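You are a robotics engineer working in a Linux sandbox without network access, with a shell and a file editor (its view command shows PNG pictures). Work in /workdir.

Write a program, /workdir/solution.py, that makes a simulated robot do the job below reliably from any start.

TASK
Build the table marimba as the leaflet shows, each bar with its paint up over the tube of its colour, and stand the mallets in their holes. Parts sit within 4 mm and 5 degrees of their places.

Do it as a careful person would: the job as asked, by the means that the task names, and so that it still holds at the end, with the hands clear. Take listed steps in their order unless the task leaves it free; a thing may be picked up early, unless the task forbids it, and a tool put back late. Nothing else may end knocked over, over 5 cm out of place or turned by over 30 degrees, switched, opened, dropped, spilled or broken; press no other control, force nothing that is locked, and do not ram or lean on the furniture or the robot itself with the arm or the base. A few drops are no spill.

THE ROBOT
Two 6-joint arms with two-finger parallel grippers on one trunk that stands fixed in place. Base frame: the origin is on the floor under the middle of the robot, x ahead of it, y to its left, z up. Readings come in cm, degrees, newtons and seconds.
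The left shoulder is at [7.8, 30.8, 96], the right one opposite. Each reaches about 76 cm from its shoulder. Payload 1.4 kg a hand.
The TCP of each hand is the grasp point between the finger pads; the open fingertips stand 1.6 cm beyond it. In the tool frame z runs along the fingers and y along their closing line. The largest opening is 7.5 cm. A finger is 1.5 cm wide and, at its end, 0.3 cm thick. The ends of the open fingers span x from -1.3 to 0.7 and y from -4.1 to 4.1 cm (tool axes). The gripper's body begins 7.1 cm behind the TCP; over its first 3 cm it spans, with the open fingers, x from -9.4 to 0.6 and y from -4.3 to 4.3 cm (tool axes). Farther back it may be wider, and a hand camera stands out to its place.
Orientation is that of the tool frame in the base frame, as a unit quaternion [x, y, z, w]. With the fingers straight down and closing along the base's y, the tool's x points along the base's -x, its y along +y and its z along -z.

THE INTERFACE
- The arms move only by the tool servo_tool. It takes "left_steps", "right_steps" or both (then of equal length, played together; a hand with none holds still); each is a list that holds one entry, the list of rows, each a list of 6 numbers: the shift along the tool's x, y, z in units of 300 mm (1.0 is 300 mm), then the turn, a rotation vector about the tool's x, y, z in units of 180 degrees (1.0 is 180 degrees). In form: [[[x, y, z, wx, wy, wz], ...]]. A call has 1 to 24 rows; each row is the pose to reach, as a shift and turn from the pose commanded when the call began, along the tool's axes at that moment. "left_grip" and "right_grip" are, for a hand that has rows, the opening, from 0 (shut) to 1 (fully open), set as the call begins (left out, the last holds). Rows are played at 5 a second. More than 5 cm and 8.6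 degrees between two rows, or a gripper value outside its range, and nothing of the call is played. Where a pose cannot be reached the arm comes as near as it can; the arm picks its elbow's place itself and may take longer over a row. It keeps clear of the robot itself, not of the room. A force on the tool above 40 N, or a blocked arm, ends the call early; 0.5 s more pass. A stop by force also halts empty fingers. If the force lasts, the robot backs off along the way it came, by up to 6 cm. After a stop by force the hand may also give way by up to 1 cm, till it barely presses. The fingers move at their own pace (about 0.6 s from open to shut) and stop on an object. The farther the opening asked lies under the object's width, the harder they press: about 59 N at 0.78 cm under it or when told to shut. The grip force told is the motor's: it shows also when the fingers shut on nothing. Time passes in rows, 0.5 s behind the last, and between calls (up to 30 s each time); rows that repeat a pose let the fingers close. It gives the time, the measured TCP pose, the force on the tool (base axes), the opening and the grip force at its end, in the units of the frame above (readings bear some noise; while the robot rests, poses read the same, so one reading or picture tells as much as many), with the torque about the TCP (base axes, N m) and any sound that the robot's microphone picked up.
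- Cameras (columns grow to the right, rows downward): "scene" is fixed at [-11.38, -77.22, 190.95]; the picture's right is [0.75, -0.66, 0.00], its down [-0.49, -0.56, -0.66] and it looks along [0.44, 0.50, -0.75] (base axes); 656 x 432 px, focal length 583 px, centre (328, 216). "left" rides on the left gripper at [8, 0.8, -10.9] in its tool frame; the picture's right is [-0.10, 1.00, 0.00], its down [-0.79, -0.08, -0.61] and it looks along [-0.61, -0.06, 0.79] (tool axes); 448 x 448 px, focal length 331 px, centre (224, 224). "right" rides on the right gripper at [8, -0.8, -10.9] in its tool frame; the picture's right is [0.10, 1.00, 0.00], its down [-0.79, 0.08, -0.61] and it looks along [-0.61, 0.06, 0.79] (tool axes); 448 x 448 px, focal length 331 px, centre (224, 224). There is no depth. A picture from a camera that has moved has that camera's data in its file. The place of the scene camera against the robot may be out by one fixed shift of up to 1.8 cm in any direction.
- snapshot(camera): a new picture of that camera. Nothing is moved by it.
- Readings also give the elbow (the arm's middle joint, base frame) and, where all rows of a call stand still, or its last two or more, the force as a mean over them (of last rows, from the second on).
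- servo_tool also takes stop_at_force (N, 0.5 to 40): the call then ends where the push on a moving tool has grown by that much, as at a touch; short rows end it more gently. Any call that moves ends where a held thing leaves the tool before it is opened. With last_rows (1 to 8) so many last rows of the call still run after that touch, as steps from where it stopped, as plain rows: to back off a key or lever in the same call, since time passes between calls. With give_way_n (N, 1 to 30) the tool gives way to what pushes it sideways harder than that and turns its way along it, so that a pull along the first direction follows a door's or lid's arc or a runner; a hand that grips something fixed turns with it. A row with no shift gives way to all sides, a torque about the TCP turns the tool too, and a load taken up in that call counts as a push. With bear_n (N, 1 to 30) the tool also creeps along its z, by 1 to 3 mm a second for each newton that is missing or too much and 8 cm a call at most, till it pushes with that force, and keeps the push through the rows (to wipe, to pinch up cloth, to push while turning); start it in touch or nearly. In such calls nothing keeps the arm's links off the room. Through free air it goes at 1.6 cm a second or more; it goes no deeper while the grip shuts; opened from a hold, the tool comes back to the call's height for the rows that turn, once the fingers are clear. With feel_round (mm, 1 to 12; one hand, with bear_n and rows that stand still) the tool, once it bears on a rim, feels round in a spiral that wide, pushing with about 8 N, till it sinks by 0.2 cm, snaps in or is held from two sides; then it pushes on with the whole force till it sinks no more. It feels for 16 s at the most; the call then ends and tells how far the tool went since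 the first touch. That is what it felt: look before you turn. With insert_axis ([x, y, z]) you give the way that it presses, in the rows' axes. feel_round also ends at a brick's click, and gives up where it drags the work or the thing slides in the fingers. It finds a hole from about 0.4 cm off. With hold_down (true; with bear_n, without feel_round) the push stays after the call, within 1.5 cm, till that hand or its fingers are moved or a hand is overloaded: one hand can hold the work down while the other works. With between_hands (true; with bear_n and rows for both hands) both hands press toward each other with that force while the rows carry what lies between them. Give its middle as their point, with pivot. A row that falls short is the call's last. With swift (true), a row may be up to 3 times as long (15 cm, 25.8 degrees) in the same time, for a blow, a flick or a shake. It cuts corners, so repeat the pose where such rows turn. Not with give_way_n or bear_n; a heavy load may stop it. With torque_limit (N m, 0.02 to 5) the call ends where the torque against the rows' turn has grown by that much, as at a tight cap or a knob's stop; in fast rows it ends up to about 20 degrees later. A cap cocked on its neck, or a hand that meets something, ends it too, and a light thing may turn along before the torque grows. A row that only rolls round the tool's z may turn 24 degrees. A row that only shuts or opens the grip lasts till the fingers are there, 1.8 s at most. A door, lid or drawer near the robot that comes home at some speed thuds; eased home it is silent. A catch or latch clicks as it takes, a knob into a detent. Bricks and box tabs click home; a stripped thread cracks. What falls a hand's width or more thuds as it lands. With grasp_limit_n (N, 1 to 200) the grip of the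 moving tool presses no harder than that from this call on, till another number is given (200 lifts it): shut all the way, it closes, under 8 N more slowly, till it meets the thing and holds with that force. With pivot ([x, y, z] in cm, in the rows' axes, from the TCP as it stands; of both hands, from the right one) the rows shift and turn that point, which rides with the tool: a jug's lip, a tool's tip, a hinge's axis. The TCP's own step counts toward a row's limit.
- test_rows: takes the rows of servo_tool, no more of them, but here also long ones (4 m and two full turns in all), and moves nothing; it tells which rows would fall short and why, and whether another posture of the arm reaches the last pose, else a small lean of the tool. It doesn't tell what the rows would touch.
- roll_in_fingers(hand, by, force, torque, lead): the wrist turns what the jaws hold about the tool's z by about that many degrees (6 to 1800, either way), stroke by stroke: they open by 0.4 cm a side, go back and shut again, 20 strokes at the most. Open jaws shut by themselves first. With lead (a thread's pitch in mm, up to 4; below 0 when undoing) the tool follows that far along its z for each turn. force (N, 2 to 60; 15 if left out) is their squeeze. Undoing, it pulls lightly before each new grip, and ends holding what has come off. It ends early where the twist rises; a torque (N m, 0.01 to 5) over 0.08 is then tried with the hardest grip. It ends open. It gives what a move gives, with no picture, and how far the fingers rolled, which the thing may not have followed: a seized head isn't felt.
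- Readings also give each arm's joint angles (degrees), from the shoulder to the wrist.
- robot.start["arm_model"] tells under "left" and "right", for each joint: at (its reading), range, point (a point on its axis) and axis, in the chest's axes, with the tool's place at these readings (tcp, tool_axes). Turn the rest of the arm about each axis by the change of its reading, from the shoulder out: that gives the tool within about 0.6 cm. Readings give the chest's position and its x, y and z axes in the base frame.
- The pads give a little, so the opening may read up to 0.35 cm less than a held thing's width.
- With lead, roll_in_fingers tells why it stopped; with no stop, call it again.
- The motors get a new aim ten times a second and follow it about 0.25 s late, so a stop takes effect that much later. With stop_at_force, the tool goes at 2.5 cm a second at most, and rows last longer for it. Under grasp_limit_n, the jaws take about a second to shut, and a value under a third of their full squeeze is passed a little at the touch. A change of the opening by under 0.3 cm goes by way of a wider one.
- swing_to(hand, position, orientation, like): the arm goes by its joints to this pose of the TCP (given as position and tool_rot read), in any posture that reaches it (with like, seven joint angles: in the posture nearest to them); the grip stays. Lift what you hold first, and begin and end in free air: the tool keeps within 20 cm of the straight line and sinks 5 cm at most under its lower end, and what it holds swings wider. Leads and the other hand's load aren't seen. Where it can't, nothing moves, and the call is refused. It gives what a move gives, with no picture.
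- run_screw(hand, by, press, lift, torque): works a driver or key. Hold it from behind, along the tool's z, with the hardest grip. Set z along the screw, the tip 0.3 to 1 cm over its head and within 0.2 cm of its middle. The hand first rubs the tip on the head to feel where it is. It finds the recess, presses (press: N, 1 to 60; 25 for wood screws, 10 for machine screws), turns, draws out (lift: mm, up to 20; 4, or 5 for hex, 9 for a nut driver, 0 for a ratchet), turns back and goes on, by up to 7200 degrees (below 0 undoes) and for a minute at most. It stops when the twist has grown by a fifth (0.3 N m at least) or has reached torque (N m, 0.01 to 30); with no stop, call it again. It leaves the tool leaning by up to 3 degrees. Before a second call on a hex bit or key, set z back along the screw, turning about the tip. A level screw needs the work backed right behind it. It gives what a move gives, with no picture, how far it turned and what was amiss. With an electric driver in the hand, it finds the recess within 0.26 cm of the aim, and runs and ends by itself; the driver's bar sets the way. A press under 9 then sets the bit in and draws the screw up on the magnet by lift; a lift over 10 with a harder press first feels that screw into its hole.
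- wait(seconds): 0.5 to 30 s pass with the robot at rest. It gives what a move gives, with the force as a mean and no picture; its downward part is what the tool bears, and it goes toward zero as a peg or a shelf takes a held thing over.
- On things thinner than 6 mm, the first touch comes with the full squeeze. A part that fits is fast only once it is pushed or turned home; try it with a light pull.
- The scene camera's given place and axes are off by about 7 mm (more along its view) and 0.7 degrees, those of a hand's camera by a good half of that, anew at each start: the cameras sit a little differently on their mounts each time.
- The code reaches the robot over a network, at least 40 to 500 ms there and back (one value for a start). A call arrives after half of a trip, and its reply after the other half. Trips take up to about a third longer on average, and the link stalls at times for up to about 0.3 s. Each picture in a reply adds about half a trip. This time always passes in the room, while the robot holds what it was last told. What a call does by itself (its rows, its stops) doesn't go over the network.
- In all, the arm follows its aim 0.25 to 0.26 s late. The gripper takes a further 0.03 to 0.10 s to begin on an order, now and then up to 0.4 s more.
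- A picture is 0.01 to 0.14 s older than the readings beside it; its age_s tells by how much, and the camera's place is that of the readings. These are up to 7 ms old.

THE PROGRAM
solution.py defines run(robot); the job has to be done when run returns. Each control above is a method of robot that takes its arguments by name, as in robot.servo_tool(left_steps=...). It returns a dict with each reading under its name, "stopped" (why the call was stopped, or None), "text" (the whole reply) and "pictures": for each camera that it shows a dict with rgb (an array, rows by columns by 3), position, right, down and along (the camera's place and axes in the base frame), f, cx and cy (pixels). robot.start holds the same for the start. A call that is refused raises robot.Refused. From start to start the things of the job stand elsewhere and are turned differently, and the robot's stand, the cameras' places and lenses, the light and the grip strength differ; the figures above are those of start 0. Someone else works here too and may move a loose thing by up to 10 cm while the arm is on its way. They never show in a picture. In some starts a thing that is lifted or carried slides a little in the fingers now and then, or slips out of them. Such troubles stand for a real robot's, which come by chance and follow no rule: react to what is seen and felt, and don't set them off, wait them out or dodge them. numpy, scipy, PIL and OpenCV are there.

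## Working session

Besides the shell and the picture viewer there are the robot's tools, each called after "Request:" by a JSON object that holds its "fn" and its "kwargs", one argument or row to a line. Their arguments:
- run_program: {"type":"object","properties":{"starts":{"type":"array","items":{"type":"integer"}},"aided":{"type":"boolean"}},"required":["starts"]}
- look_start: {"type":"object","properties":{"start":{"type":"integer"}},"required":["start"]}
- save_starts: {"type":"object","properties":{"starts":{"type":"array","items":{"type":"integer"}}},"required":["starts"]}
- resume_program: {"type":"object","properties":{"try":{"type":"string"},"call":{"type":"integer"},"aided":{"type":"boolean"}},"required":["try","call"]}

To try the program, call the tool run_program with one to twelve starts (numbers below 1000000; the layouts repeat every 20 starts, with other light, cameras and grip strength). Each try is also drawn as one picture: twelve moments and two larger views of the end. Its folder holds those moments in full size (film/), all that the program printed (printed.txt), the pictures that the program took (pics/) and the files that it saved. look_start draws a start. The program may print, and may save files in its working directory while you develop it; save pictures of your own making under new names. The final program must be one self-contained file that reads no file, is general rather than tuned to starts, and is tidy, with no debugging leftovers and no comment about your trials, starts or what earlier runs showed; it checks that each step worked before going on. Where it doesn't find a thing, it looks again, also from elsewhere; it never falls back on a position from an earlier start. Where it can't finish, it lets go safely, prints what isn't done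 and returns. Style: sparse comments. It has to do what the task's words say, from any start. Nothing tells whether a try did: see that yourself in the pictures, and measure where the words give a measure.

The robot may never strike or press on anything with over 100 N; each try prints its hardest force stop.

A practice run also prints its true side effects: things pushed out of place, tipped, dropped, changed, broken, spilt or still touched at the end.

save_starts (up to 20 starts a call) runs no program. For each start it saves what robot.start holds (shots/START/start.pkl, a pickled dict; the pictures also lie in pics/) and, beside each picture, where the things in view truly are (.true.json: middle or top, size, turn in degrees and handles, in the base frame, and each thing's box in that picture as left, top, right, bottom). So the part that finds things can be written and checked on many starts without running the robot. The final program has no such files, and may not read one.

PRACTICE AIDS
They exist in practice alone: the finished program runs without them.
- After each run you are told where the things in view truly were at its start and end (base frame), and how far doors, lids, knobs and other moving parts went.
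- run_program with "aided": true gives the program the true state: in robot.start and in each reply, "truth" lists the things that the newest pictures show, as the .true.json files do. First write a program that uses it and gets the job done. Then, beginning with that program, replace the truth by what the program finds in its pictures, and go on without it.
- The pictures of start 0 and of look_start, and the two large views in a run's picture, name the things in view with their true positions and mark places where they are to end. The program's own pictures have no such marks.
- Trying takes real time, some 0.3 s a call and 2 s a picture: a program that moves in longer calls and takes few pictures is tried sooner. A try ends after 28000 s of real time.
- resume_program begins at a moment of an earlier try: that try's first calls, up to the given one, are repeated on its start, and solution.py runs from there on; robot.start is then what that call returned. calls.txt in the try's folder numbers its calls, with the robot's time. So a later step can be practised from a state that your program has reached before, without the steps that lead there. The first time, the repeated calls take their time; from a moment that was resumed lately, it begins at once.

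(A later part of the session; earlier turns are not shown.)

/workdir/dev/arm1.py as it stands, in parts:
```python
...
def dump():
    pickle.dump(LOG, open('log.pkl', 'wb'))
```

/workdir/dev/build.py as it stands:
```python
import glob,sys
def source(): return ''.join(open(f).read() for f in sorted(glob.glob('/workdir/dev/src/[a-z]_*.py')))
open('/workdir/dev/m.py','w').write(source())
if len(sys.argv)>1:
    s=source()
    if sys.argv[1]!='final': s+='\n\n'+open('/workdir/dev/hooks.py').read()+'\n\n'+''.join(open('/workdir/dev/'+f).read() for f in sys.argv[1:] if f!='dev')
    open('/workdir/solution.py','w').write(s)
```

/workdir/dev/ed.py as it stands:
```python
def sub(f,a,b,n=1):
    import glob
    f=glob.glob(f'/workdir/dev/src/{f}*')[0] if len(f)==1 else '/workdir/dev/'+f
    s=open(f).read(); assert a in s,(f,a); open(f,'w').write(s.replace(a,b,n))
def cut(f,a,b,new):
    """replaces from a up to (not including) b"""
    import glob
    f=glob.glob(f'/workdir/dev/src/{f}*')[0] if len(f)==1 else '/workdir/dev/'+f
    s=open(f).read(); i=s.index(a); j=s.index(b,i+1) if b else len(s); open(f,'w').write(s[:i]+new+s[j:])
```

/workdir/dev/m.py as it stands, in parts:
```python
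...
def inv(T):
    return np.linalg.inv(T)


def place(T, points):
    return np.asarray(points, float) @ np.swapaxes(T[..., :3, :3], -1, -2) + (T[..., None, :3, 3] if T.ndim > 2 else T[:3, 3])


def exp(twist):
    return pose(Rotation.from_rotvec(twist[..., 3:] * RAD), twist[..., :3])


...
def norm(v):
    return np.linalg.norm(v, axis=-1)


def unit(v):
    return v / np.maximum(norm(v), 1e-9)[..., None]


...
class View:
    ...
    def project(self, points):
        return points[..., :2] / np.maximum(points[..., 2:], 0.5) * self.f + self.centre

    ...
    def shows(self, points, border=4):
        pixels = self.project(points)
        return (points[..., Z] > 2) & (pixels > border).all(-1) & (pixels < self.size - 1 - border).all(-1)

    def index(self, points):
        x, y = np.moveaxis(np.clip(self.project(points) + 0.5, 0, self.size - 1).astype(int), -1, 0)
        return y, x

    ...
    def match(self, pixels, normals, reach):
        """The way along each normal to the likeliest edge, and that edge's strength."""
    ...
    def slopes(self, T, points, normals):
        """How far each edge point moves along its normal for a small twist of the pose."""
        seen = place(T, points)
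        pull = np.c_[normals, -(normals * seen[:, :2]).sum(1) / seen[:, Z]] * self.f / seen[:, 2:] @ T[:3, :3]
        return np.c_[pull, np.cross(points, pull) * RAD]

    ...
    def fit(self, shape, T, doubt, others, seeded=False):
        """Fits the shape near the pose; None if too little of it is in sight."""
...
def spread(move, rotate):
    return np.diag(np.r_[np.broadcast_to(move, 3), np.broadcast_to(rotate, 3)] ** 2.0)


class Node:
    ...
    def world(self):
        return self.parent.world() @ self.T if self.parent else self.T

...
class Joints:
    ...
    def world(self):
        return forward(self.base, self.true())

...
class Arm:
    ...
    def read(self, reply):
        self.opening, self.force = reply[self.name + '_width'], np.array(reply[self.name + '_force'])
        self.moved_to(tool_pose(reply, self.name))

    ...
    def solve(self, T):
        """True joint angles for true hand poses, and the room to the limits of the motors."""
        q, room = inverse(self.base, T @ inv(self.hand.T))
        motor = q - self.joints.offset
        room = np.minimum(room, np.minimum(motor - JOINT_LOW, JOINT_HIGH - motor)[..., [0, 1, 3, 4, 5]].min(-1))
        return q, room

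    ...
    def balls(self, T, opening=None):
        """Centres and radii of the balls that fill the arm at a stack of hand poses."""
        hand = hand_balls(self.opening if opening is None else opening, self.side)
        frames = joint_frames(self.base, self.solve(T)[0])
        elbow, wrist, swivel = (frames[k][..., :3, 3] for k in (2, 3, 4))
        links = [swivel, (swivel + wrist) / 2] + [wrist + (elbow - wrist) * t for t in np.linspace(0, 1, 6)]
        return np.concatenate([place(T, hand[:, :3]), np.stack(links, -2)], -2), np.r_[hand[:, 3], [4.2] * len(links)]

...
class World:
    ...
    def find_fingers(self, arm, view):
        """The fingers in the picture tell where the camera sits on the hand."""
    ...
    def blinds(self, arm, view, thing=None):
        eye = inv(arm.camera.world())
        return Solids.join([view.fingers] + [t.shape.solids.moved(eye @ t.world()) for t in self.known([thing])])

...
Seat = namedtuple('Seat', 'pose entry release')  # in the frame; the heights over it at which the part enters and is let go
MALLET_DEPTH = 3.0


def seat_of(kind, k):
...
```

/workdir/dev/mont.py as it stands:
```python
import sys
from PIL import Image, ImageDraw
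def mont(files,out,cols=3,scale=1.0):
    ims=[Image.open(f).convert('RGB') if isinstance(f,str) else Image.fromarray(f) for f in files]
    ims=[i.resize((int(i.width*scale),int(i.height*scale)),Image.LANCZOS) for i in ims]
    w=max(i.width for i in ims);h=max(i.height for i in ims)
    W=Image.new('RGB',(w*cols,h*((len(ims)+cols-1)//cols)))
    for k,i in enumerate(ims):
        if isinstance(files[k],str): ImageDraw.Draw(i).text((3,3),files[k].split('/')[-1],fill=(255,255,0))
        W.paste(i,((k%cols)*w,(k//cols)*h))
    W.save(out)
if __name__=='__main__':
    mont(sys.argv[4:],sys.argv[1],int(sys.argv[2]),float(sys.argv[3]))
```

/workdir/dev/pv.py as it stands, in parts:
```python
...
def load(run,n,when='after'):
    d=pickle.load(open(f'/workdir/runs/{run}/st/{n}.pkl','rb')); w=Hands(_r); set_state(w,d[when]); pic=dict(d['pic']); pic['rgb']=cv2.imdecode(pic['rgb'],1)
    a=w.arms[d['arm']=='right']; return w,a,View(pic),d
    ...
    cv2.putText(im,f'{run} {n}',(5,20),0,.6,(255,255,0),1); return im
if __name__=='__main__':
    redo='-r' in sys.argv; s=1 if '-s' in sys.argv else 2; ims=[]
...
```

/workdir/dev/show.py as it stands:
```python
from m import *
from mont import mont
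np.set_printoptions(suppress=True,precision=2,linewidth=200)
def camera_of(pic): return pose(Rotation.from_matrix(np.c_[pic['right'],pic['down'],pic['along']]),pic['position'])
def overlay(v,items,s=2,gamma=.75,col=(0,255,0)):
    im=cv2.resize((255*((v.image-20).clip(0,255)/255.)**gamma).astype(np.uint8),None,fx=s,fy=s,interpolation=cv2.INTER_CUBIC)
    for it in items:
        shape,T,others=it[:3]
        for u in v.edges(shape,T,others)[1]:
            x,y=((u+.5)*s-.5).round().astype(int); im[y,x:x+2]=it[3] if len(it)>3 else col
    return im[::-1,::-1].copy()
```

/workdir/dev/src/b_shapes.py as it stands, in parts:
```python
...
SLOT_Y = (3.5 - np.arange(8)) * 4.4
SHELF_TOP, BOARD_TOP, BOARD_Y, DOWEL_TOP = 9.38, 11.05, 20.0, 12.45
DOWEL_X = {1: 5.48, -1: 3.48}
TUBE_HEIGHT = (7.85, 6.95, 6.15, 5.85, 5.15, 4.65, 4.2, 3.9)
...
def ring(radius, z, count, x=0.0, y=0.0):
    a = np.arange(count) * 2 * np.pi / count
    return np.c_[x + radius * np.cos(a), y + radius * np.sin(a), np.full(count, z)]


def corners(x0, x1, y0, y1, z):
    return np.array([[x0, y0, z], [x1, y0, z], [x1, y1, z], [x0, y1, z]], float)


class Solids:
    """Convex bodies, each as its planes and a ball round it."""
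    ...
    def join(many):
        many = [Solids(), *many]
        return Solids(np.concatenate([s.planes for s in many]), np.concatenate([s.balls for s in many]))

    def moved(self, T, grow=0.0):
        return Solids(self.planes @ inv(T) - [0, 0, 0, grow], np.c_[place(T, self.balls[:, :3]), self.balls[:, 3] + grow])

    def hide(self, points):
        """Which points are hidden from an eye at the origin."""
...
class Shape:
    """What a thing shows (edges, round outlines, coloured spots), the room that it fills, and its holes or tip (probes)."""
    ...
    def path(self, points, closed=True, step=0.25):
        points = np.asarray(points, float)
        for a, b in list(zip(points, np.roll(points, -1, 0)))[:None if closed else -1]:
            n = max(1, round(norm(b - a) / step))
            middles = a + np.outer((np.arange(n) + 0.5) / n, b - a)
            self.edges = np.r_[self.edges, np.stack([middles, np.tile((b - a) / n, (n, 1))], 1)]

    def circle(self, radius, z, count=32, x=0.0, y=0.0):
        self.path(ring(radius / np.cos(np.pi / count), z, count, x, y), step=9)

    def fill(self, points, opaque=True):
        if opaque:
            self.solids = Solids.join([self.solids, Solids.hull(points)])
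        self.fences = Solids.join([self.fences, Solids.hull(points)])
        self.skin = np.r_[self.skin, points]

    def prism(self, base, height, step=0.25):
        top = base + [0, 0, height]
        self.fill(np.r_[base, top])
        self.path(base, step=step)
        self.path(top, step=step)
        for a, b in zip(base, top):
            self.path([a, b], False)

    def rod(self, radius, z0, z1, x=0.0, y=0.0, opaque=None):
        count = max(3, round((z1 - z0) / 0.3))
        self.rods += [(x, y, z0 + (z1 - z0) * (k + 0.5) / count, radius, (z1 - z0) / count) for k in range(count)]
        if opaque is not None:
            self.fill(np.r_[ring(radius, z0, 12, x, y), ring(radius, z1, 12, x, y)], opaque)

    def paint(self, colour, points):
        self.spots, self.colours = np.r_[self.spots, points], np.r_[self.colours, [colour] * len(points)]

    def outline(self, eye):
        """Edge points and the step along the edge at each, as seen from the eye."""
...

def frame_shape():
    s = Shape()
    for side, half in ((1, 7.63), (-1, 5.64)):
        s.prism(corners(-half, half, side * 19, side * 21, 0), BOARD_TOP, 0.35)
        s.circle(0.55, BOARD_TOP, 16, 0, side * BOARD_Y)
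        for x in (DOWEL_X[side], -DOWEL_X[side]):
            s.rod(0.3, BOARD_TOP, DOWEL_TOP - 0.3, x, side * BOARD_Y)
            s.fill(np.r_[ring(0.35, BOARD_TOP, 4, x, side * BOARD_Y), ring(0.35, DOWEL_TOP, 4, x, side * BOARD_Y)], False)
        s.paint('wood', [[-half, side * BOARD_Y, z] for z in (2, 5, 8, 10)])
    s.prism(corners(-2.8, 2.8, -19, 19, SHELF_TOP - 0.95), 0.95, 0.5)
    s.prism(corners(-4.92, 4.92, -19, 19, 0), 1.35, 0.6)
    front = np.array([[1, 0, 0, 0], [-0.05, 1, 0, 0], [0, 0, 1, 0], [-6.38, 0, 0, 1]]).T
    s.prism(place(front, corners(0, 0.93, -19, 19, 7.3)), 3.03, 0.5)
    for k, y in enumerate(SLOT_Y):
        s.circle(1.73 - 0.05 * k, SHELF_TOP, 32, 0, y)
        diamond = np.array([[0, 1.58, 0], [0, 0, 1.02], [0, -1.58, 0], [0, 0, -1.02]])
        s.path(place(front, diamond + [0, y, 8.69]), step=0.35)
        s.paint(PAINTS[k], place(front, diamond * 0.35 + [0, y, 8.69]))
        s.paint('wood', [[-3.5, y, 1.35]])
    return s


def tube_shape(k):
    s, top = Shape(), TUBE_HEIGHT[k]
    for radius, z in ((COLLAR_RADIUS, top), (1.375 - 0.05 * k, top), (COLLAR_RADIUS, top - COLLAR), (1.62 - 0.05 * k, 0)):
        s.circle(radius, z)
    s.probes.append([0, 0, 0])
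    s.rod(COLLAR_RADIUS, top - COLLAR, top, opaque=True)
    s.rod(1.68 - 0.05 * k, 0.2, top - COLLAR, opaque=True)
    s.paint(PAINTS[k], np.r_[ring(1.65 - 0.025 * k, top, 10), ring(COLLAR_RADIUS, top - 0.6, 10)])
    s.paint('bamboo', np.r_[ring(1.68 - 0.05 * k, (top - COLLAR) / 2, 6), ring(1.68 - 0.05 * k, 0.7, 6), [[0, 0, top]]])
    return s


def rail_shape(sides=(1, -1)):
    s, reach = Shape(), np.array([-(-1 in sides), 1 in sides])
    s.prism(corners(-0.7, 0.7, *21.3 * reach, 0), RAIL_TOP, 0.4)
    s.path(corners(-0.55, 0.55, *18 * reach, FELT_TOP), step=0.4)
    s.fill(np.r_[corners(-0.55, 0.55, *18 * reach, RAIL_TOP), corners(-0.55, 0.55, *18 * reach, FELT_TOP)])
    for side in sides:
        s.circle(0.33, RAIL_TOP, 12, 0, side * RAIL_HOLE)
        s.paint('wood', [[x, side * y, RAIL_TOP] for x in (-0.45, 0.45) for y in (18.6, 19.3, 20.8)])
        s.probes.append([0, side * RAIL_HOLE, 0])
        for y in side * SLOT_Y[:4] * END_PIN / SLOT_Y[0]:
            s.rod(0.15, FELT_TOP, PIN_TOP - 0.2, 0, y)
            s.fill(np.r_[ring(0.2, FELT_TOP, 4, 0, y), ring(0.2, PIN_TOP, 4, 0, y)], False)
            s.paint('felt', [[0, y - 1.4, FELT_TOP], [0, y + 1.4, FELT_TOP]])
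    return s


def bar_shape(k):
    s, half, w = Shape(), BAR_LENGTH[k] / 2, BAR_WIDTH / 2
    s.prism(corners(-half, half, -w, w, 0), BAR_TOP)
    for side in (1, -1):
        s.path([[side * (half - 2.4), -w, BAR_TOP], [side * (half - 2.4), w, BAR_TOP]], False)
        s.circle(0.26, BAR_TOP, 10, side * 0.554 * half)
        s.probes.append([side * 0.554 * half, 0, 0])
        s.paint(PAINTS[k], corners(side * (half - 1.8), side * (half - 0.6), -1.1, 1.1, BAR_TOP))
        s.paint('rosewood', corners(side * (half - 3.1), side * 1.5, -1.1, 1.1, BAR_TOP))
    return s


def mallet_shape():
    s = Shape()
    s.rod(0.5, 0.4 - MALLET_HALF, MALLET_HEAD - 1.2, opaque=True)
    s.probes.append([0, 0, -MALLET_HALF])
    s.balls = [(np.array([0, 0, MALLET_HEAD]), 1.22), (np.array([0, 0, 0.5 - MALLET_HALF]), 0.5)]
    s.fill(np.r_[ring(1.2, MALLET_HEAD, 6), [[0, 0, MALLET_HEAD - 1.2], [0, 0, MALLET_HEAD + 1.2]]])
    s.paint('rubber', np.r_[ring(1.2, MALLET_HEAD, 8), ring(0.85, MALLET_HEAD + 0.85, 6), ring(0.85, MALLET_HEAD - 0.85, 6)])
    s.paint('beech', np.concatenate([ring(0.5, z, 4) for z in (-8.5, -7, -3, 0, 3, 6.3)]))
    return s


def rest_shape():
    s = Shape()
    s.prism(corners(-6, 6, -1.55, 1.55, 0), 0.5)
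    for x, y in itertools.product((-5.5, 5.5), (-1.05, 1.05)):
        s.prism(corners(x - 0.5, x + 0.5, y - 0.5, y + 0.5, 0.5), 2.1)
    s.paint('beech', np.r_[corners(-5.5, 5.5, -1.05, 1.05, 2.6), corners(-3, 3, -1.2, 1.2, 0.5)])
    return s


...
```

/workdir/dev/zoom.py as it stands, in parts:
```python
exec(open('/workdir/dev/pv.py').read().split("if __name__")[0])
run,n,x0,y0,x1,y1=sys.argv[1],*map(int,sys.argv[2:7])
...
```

View /workdir/tmp/a.png

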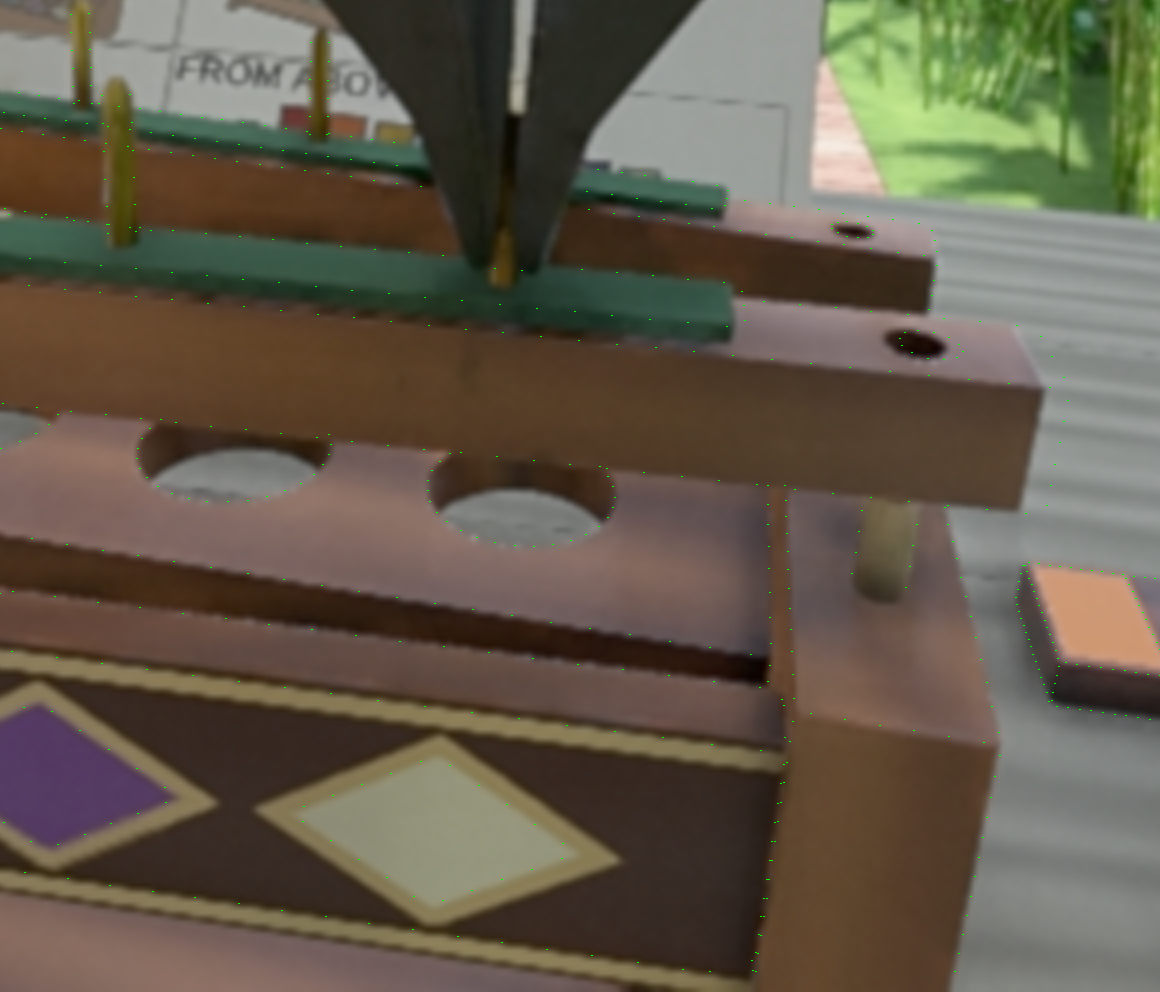

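```bash
cd /workdir/dev; cat > cal.py <<'EOF'
exec(open('/workdir/dev/pv.py').read().split("if __name__")[0])
import os, json
PAR=json.load(open('par.json')) if os.path.exists('par.json') else {}
USED=[]
def P(n,v):
    if n not in USED: USED.append(n)
    return PAR.setdefault(n,v)
def frame_s(k=0):
    s = Shape(); yi,yo=P('f_yi',19),P('f_yo',21); top=P('f_top',11.05)
    for side, half, dx in ((1, P('f_hl',7.63),P('f_dl',5.48)), (-1, P('f_hr',5.64),P('f_dr',3.48))):
        s.prism(corners(-half, half, side * yi, side * yo, 0), top, 0.35)
        s.circle(P('f_mr',0.55), top, 16, 0, side * P('f_my',20))
        for x in (dx, -dx):
            s.rod(P('f_dowr',0.3), top, P('f_dowtop',12.15), x, side * P('f_dy',20))
    st=P('f_shelf',9.38); th=P('f_shth',.95); sw=P('f_shw',2.8)
    s.prism(corners(-sw, sw, -yi, yi, st - th), th, 0.5)
    bw=P('f_bw',4.92); b0=P('f_b0',0.0)
    s.prism(corners(-bw, bw, -yi, yi, b0), P('f_bh',1.35)-b0, 0.6)
    front = np.array([[1, 0, 0, 0], [P('f_slope',-0.05), 1, 0, 0], [0, 0, 1, 0], [P('f_fx',-6.38), 0, 0, 1]]).T
    z0,z1=P('f_fz0',7.3),P('f_fz1',10.33)
    s.prism(place(front, corners(0, P('f_fth',0.93), -yi, yi, z0)), z1-z0, 0.5)
    for z in (P('f_s0',7.55),P('f_s1',10.0)): s.path(place(front,[[0,-yi,z],[0,yi,z]]),False,.5)
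    for k, y in enumerate(SLOT_Y):
        s.circle(P('f_hole',1.73) - P('f_holek',0.05) * k, st, 32, 0, y)
        s.circle(P('f_hole',1.73) - P('f_holek',0.05) * k, st-th, 32, 0, y) if 0 else 0
        for a,b in ((P('f_dw',1.58),P('f_dh',1.02)),(P('f_dw2',1.22),P('f_dh2',.78))):
            s.path(place(front, np.array([[0, a, 0], [0, 0, b], [0, -a, 0], [0, 0, -b]]) + [0, y*P('f_dpitch',1.0), P('f_dz',8.69)]), step=0.35)
    return s
def rail_s(k=0):
    s = Shape(); w,L,top=P('r_w',.7),P('r_L',21.3),P('r_top',1.5); ft=P('r_felt',1.85); fw,fl=P('r_fw',.55),P('r_fl',18)
    s.prism(corners(-w, w, -L,L, 0), top, 0.4)
    s.prism(corners(-fw,fw,-fl,fl,top),ft-top,.4)
    for side in (1,-1):
        s.circle(P('r_hr',0.33), top, 12, 0, side * P('r_hy',20.03))
        for y in side * SLOT_Y[:4] * 15.42 / SLOT_Y[0]:
            s.rod(P('r_pr',0.15), ft, 3.6, 0, y)
            s.balls.append((np.array([0,y,P('r_pt',3.9)-.12]),.12))
    return s
def bar_s(k):
    s, half, w, top = Shape(), P('b_L',9.5)-P('b_Lk',.4)*k, 1.8, P('b_top',1.15)
    s.prism(corners(-half, half, -w, w, 0), top)
    for side in (1, -1):
        s.path([[side * (half - P('b_paint',2.4)), -w, top], [side * (half - P('b_paint',2.4)), w, top]], False)
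        s.circle(P('b_hr',0.26), top, 10, side * (P('b_h',5.26)-P('b_hk',.2216)*k))
    return s
def tube_s(k):
    s, top = Shape(), P(f't_h{k}',TUBE_HEIGHT[k]); c=P('t_c',1.37)
    for radius, z in ((1.95, top), (P('t_in',1.375) - 0.05 * k, top), (1.95, top - c), (P('t_foot',1.62) - 0.05 * k, 0)):
        s.circle(radius, z)
    s.rod(1.95, top - c, top, opaque=True)
    s.rod(P('t_r',1.68) - 0.05 * k, 0.2, top - c, opaque=True)
    return s
def mallet_s(k=0):
    s = Shape(); h=P('m_head',8.18)
    s.rod(P('m_r',0.5), 0.4 - 9.4, h - 1.2, opaque=True)
    s.balls = [(np.array([0, 0, h]), P('m_hr',1.22)), (np.array([0, 0, 0.5 - 9.4]), 0.5)]
    return s
def rest_s(k=0):
    s = Shape(); L,w,h=P('e_L',6),P('e_w',1.55),P('e_h',.5)
    s.prism(corners(-L, L, -w, w, 0), h)
    a,b=P('e_a',.5),P('e_b',.5)
    for x, y in itertools.product((-P('e_x',5.5), P('e_x',5.5)), (-P('e_y',1.05), P('e_y',1.05))):
        s.prism(corners(x - a, x + a, y - b, y + b, h), P('e_top',2.6)-h)
    return s
MAKE=dict(frame=frame_s,rail=rail_s,bar=bar_s,tube=tube_s,mallet=mallet_s,rest=rest_s)
kinds=sys.argv[1].split(','); runs=sys.argv[3:]; step=int(sys.argv[2])
obs=[]
for run in runs:
    for n in range(0,len(glob.glob(f'/workdir/runs/{run}/st/*')),step):
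        w,a,v,d=load(run,n); a.fingers_seen=99; w.find_fingers(a,v); eye=inv(a.camera.world()); v.maps={}
        for i in d['seen']:
            t=(w.things+w.rail_ends)[i]; T=eye@t.world()
            if t.kind in kinds and norm(place(T,t.shape.skin)).min()<30 and t in w.things: obs.append([v,t.kind,t.number if t.kind in('bar','tube') else 0,T,w.blinds(a,v,t)])
print(len(obs),'observations')
for it in range(7):
    reach=3 if it<3 else 2
    shapes={}
    for key in {(o[1],o[2]) for o in obs}:
        USED.clear(); s=MAKE[key[0]](key[1]); names=list(USED); vs=[]
        for n in names:
            PAR[n]+=1e-4; vs.append(MAKE[key[0]](key[1])); PAR[n]-=1e-4
        shapes[key]=s,names,vs
    allp=sorted({n for s,ns,vs in shapes.values() for n in ns}); H=np.eye(len(allp))*30; g=np.zeros(len(allp)); res=[]
    for o in obs:
        v,kind,k,T,others=o; s,names,vs=shapes[kind,k]; e=inv(T)[:3,3]
        pts,steps=s.outline(e); seen=place(T,pts); i=np.nonzero(v.shows(seen))[0]; i=i[~Solids.join([others,s.solids.moved(T)]).hide(seen[i])]
        if len(i)<40: continue
        px=v.project(seen[i]); al=(v.project(place(T,pts[i]+steps[i]/100))-px)*100; nr=unit(al[:,::-1]*[1,-1]); wt=np.minimum(norm(al)/4,1)
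        gaps,peaks=v.match(px,nr,reach); A=v.slopes(T,pts[i],nr)
        B=np.array([((p[i]-pts[i])*A[:,:3]).sum(1)/1e-4 if len(p)==len(pts) else 0*gaps for p in (x.outline(e)[0] for x in vs)]).T
        tr=np.diag([4,4,4,.5,.5,.5]); st=np.zeros(6)
        for _ in range(4):
            ww=wt*np.minimum(peaks/.1,1)/(1+((gaps-A@st)*3/reach/(1.6 if it<4 else 1))**2)**2
            K=np.linalg.inv(A.T@(A*ww[:,None])+tr); st=K@A.T@(ww*gaps)
        o[3]=T@exp(st); C=B.T@(A*ww[:,None]); ix=[allp.index(n) for n in names]
        H[np.ix_(ix,ix)]+=B.T@(B*ww[:,None])-C@K@C.T; g[ix]+=B.T@(ww*(gaps-A@st))
        res.append(((wt*np.minimum(peaks/.08,1)*(abs(gaps-A@st)<.8)).sum(),wt.sum()))
    d=np.linalg.solve(H,g).clip(-.08,.08)
    for n,x in zip(allp,d): PAR[n]+=x*1.4
    print(it,'hit %.3f'%(np.sum(res,0)[0]/np.sum(res,0)[1]),'maxstep %.3f'%abs(d).max())
print(' '.join(f'{n}={PAR[n]:.3f}({x*1000:.0f})' for n,x in zip(allp,d)))
json.dump(PAR,open('par.json','w'))
EOF
rm -f par.json; time python cal.py frame,rail 2 015_start8 015_start5 015_start0 2>&1 | tail -12
```

```text
266 observations
0 hit 0.726 maxstep 0.080
1 hit 0.802 maxstep 0.080
2 hit 0.804 maxstep 0.080
3 hit 0.871 maxstep 0.020
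4 hit 0.876 maxstep 0.010
5 hit 0.885 maxstep 0.007
6 hit 0.891 maxstep 0.004
f_b0=-0.009(1) f_bh=1.344(1) f_bw=4.962(1) f_dh=1.030(0) f_dh2=1.030(0) f_dl=5.479(-0) f_dowr=0.296(0) f_dowtop=12.150(-0) f_dpitch=1.002(-0) f_dr=3.460(-1) f_dw=1.579(-0) f_dw2=1.579(-0) f_dy=20.000(0) f_dz=8.588(-0) f_fth=0.947(-0) f_fx=-6.362(0) f_fz0=7.181(-0) f_fz1=10.242(0) f_hl=7.593(0) f_hole=1.725(0) f_holek=0.048(0) f_hr=5.631(-0) f_mr=0.557(-0) f_my=19.998(0) f_s0=7.463(2) f_s1=10.012(0) f_shelf=9.286(-1) f_shth=0.960(0) f_shw=2.790(-0) f_slope=-0.050(0) f_top=10.967(-1) f_yi=19.003(-0) f_yo=20.983(0) r_L=21.300(0) r_felt=1.847(2) r_fl=18.000(-1) r_fw=0.470(-4) r_hr=0.325(-2) r_hy=20.039(-0) r_pr=0.156(0) r_pt=3.883(-3) r_top=1.586(-0) r_w=0.700(0)
real	0m41.604s
user	0m43.152s
sys	0m0.385s
```

```bash
cd /workdir/dev; time python cal.py bar,mallet,rest 1 015_start8 015_start0 2>&1 | tail -2;  python cal.py tube 1 014_start0 014_start13 2>&1 | tail -2; grep -B3 "RESULT mallet" ../runs/015_start8/log.txt | cut -c1-200; grep -B1 "DOWN mallet" ../runs/015_start8/log.txt | cut -c1-100
```

```text
6 hit 0.860 maxstep 0.031
b_L=9.735(1) b_Lk=0.400(-0) b_h=5.417(2) b_hk=0.224(0) b_hr=0.289(-0) b_paint=2.471(-0) b_top=1.176(1) e_L=6.236(31) e_a=0.495(0) e_b=0.519(2) e_h=0.013(-8) e_top=2.190(1) e_w=1.625(10) e_x=5.593(27) e_y=1.076(7) m_head=8.016(3) m_hr=1.254(1) m_r=0.500(1)
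6 hit 0.914 maxstep 0.005
t_c=1.397(-0) t_foot=1.566(-5) t_h0=7.761(3) t_h1=6.931(4) t_h2=6.227(3) t_h3=5.862(4) t_h4=5.212(3) t_h5=4.667(3) t_h6=4.161(2) t_h7=3.921(4) t_in=1.370(0) t_r=1.688(0)
[247 t=323]   DEEP [-0.04  0.05 -0.01] [array([-1.8,  0.8,  0.4])]
[249 t=326] mv left n=3 to [53.97 -8.29 91.96] err [-0.07 -0.24  0.42] dq [-0.18 -0.32 -0.13 -0.12 -0.13 -0.07] last [-0.74 -1.39  0.75  1.13  0.72  0.52] F [ 1.4 -1.7  0.3] w 2.27 
[250 t=326] PIC 128 left at [53.94 -8.58 92.18] corr [ 0.17 -0.01  0.04 -0.04 -0.16  0.35] 0.1s +frame 29 e0.99 c0.0/0.0/0 s2 | +mallet 82 e0.93 c-0.5/-0.3/21 s4 | +white bar 72 e0.79 c0.0/0.0/0 s5 | 
[250 t=326] RESULT mallet [ 0.02  0.05 -0.89 -0.32  0.26 -0.  ]
[246 t=321] PIC 127 left at [56.33 -7.5  91.78] corr [ 0.03  0.04  0.05 -0.13 -0.15  0.17] 0.1s +fra
[246 t=321]   DOWN mallet 0 [-0.02 -0.12 -0.62] [array([0.2, 0.8, 0. ])]
real	0m15.685s
user	0m15.484s
sys	0m0.240s
```

```bash
cd /workdir/dev; awk '/PLAN mallet/,0' ../runs/015_start8/log.txt | grep PIC | cut -c1-60 | head -12 | tr '\n' ' '; python pv.py 015_start8 120 121 123 127
```

```text
[229 t=297] PIC 120 left at [34.03  4.52 82.41] corr [ 0.25  [231 t=299] PIC 121 left at [33.61  4.51 79.06] corr [-0.02  [233 t=301] PIC 122 left at [33.59  4.34 77.88] corr [ 0.02  [237 t=306] PIC 123 left at [33.61  4.45 79.16] corr [0.01 0 [240 t=315] PIC 124 left at [56.73 -7.87 94.14] corr [ 0.02  [242 t=316] PIC 125 left at [56.41 -7.57 93.02] corr [ 0.17  [244 t=318] PIC 126 left at [56.42 -7.45 93.04] corr [-0.11  [246 t=321] PIC 127 left at [56.33 -7.5  91.78] corr [ 0.03  [250 t=326] PIC 128 left at [53.94 -8.58 92.18] corr [ 0.17  
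```

View /workdir/tmp/a.png

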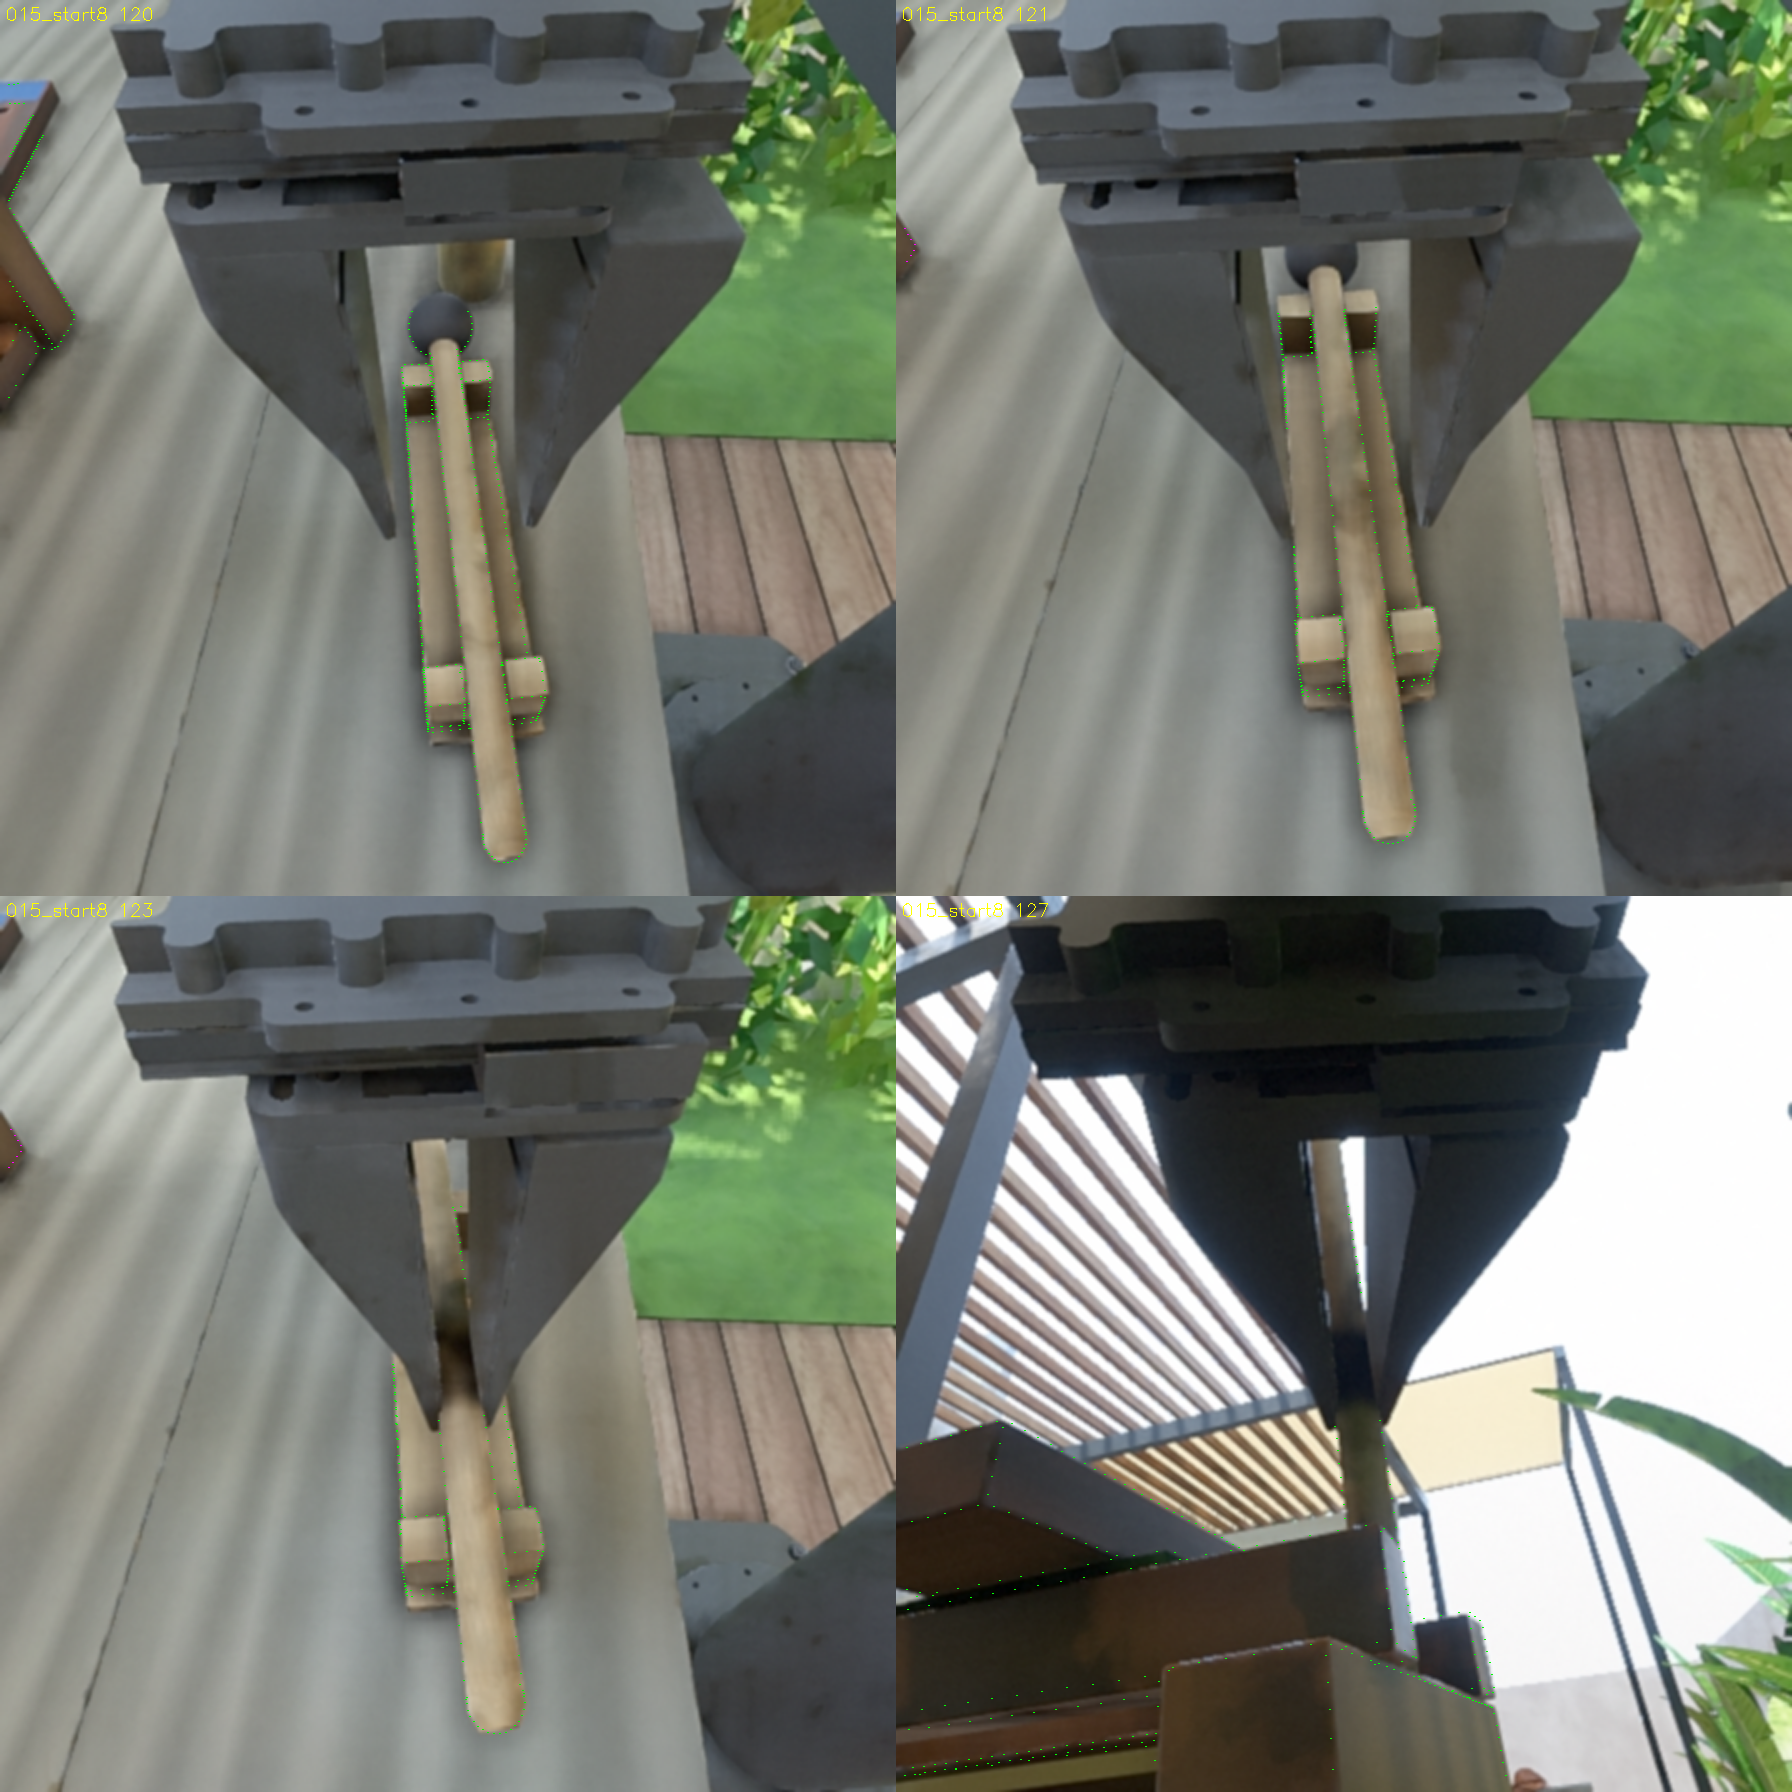

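```bash
cd /workdir/dev; python - <<'EOF'
import json
from ed import *
p=json.load(open('par.json')); p={k:v for k,v in p.items() if k[0] not in 'be'}; json.dump(p,open('par.json','w'))
sub('cal.py',"P('b_L',9.5)-P('b_Lk',.4)*k, 1.8,","9.5-P('b_Lk',.4)*k, P('b_w',1.76),")
sub('cal.py',"P('e_L',6),P('e_w',1.55),P('e_h',.5)","P('e_L',6.9),P('e_w',1.55),P('e_h',.4)")
sub('cal.py',"P('e_top',2.6)","P('e_top',2.6)")
EOF
python cal.py bar,rest 1 015_start8 015_start0 015_start5 014_start0 2>&1 | tail -2
```

```text
6 hit 0.875 maxstep 0.038
b_Lk=0.392(-2) b_h=5.283(-1) b_hk=0.216(-1) b_hr=0.286(-0) b_paint=2.399(3) b_top=1.157(1) b_w=1.761(3) e_L=7.021(38) e_a=0.509(2) e_b=0.517(1) e_h=0.001(-2) e_top=2.222(14) e_w=1.630(11) e_x=5.600(37) e_y=1.080(9)
```

```bash
cd /workdir/dev; cat > e_.py <<'EOF'
from ed import *
cut('b', "SHELF_TOP, BOARD_TOP", "FACES =", '''FEET, SHELF_TOP, BOARD_TOP, BOARD_Y, DOWEL_TOP = 0.2, 9.49, 11.18, 20.0, 12.45
DOWEL_X = {1: 5.48, -1: 3.46}
TUBE_HEIGHT = (7.8, 6.95, 6.22, 5.86, 5.21, 4.67, 4.16, 3.92)
COLLAR, COLLAR_RADIUS = 1.4, 1.95
RAIL_TOP, FELT_TOP, PIN_TOP, END_PIN, RAIL_HOLE = 1.6, 1.88, 3.9, 15.42, 20.03
BAR_LENGTH = 19 - 0.8 * np.arange(8)
BAR_WIDTH, BAR_TOP = 3.53, 1.16
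MALLET_HALF, MALLET_HEAD, MALLET_LEVEL, MALLET_DEPTH = 9.4, 8.1, 2.3, 3.95
''')
cut('b', "def frame_shape():", "    for k, y in enumerate(SLOT_Y):", '''def frame_shape():
    s = Shape()
    for side, half in ((1, 7.6), (-1, 5.63)):
        s.prism(corners(-half, half, side * 19, side * 21, FEET), BOARD_TOP - FEET, 0.35)
        s.circle(0.55, BOARD_TOP, 16, 0, side * BOARD_Y)
        for x in (DOWEL_X[side], -DOWEL_X[side]):
            s.rod(0.3, BOARD_TOP, DOWEL_TOP - 0.3, x, side * BOARD_Y)
            s.fill(np.r_[ring(0.35, BOARD_TOP, 4, x, side * BOARD_Y), ring(0.35, DOWEL_TOP, 4, x, side * BOARD_Y)], False)
        s.paint('wood', [[-half, side * BOARD_Y, z] for z in (2, 5, 8, 10)])
    s.prism(corners(-2.8, 2.8, -19, 19, SHELF_TOP - 0.96), 0.96, 0.5)
    s.prism(corners(-4.96, 4.96, -19, 19, FEET), 1.35, 0.6)
    front = np.array([[1, 0, 0, 0], [-0.05, 1, 0, 0], [0, 0, 1, 0], [-6.36, 0, 0, 1]]).T
    s.prism(place(front, corners(0, 0.95, -19, 19, 7.39)), 3.06, 0.5)
''')
sub('b', "1.73 - 0.05 * k, SHELF_TOP", "1.725 - 0.048 * k, SHELF_TOP")
sub('b', "[0, 0, 1.02], [0, -1.58, 0], [0, 0, -1.02]", "[0, 0, 1.03], [0, -1.58, 0], [0, 0, -1.03]")
sub('b', "8.69", "8.79", 2)
sub('b', "[[-3.5, y, 1.35]]", "[[-3.5, y, FEET + 1.35]]")
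sub('b', "(1.62 - 0.05 * k, 0)", "(1.57 - 0.05 * k, 0)")
sub('b', "1.68 - 0.05 * k", "1.69 - 0.05 * k", 3)
sub('b', '''    s.path(corners(-0.55, 0.55, *18 * reach, FELT_TOP), step=0.4)
    s.fill(np.r_[corners(-0.55, 0.55, *18 * reach, RAIL_TOP), corners(-0.55, 0.55, *18 * reach, FELT_TOP)])
''', '''    s.prism(corners(-0.5, 0.5, *18 * reach, RAIL_TOP), FELT_TOP - RAIL_TOP, 0.5)
''')
sub('b', "s.circle(0.26, BAR_TOP, 10, side * 0.554 * half)", "s.circle(0.28, BAR_TOP, 10, side * 0.556 * half)")
sub('b', "side * 0.554 * half", "side * 0.556 * half")
sub('b', "MALLET_HEAD]), 1.22)", "MALLET_HEAD]), 1.25)")
sub('b', "s.prism(corners(-6, 6, -1.55, 1.55, 0), 0.5)", "s.prism(corners(-6.9, 6.9, -1.6, 1.6, 0), 0.4)")
sub('b', "y + 0.5, 0.5), 2.1)", "y + 0.5, 0.4), 2.2)")
sub('b', "corners(-3, 3, -1.2, 1.2, 0.5)", "corners(-3, 3, -1.2, 1.2, 0.4)")
sub('h', "MALLET_DEPTH = 3.0\n", "")
EOF
python e_.py; python build.py; cat > t_z.py <<'EOF'
exec(open('pv.py').read().split("if __name__")[0])
def free(w,a,v,t,mv=.3,rot=1.5):
    T=inv(a.camera.world())@t.world(); f=None
    for _ in range(2):
        f=v.fit(t.shape,T,spread(mv,rot),w.blinds(a,v,t))
        if not f: return None,None
        T=T@exp(f.twist)
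    return T,f
# height of table things against the frame
out={}
for run in ('015_start8','015_start5','015_start0'):
  for n in range(0,40):
    if not glob.glob(f'/workdir/runs/{run}/st/{n}.pkl'): break
    w,a,v,d=load(run,n); a.fingers_seen=99; w.find_fingers(a,v)
    if 0 not in d['seen']: continue
    F,f=free(w,a,v,w.frame,.3,.3)
    if not f or f.length<250: continue
    for i in d['seen'][1:]:
        t=(w.things+w.rail_ends)[i]
        if t.parent is w.table and t.kind in('rail','bar','rest'):
            T,g=free(w,a,v,t,.3,.3)
            if g and g.length>120 and g.edges>.7: out.setdefault(t.kind,[]).append((inv(F)@T)[2,3])
for k,x in out.items(): print(k,len(x),np.median(x),np.std(x))
for n in (67,68,69,70,72,74):
    w,a,v,d=load('015_start5',n); a.fingers_seen=99; w.find_fingers(a,v)
    F,f=free(w,a,v,w.frame); T,g=free(w,a,v,a.held); S,h=free(w,a,v,[r for r in w.rails if r.found][0])
    print(n,a.name,place(inv(F)@T,a.held.shape.probes)-place(seat_of('rail',1).pose,a.held.shape.probes),f.edges,g.edges,np.sqrt(np.diag(g.doubt)), 'far',place(inv(F)@S,a.held.shape.probes)-place(seat_of('rail',0).pose,a.held.shape.probes))
EOF
python t_z.py
```

```text
rail 40 0.024185275618333613 0.055713826788720076
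rest 4 -0.11851315356850556 0.016479739871409937
bar 9 -0.08363136673859373 0.07678447102288338
67 left [[-0.06 -0.08  1.16]] 0.8519176992630302 0.8260234454480689 [0.07 0.01 0.04 0.19 0.51 0.29] far [[ 0.14 -0.01 -0.06]]
68 right [[ 0.6  -0.03  1.27]] 0.935428792615349 0.8947152029397608 [0.07 0.01 0.04 0.18 0.46 0.3 ] far [[-0.03  0.04  0.03]]
69 left [[ 0.14 -0.08  1.06]] 0.8530823002231807 0.8827462854555158 [0.07 0.01 0.04 0.18 0.51 0.29] far [[ 0.15 -0.01 -0.07]]
70 right [[ 0.77 -0.03  1.26]] 0.955898326960142 0.910481196941228 [0.07 0.01 0.04 0.18 0.46 0.3 ] far [[-0.03  0.03  0.02]]
72 right [[0.54 0.07 1.52]] 0.9329120656083193 0.87012557480892 [0.07 0.01 0.04 0.19 0.47 0.32] far [[-0.01  0.03  0.03]]
74 right [[0.71 0.02 1.64]] 0.9461627451048327 0.9119048052299888 [0.07 0.01 0.04 0.17 0.46 0.28] far [[-0.02  0.02  0.04]]
```

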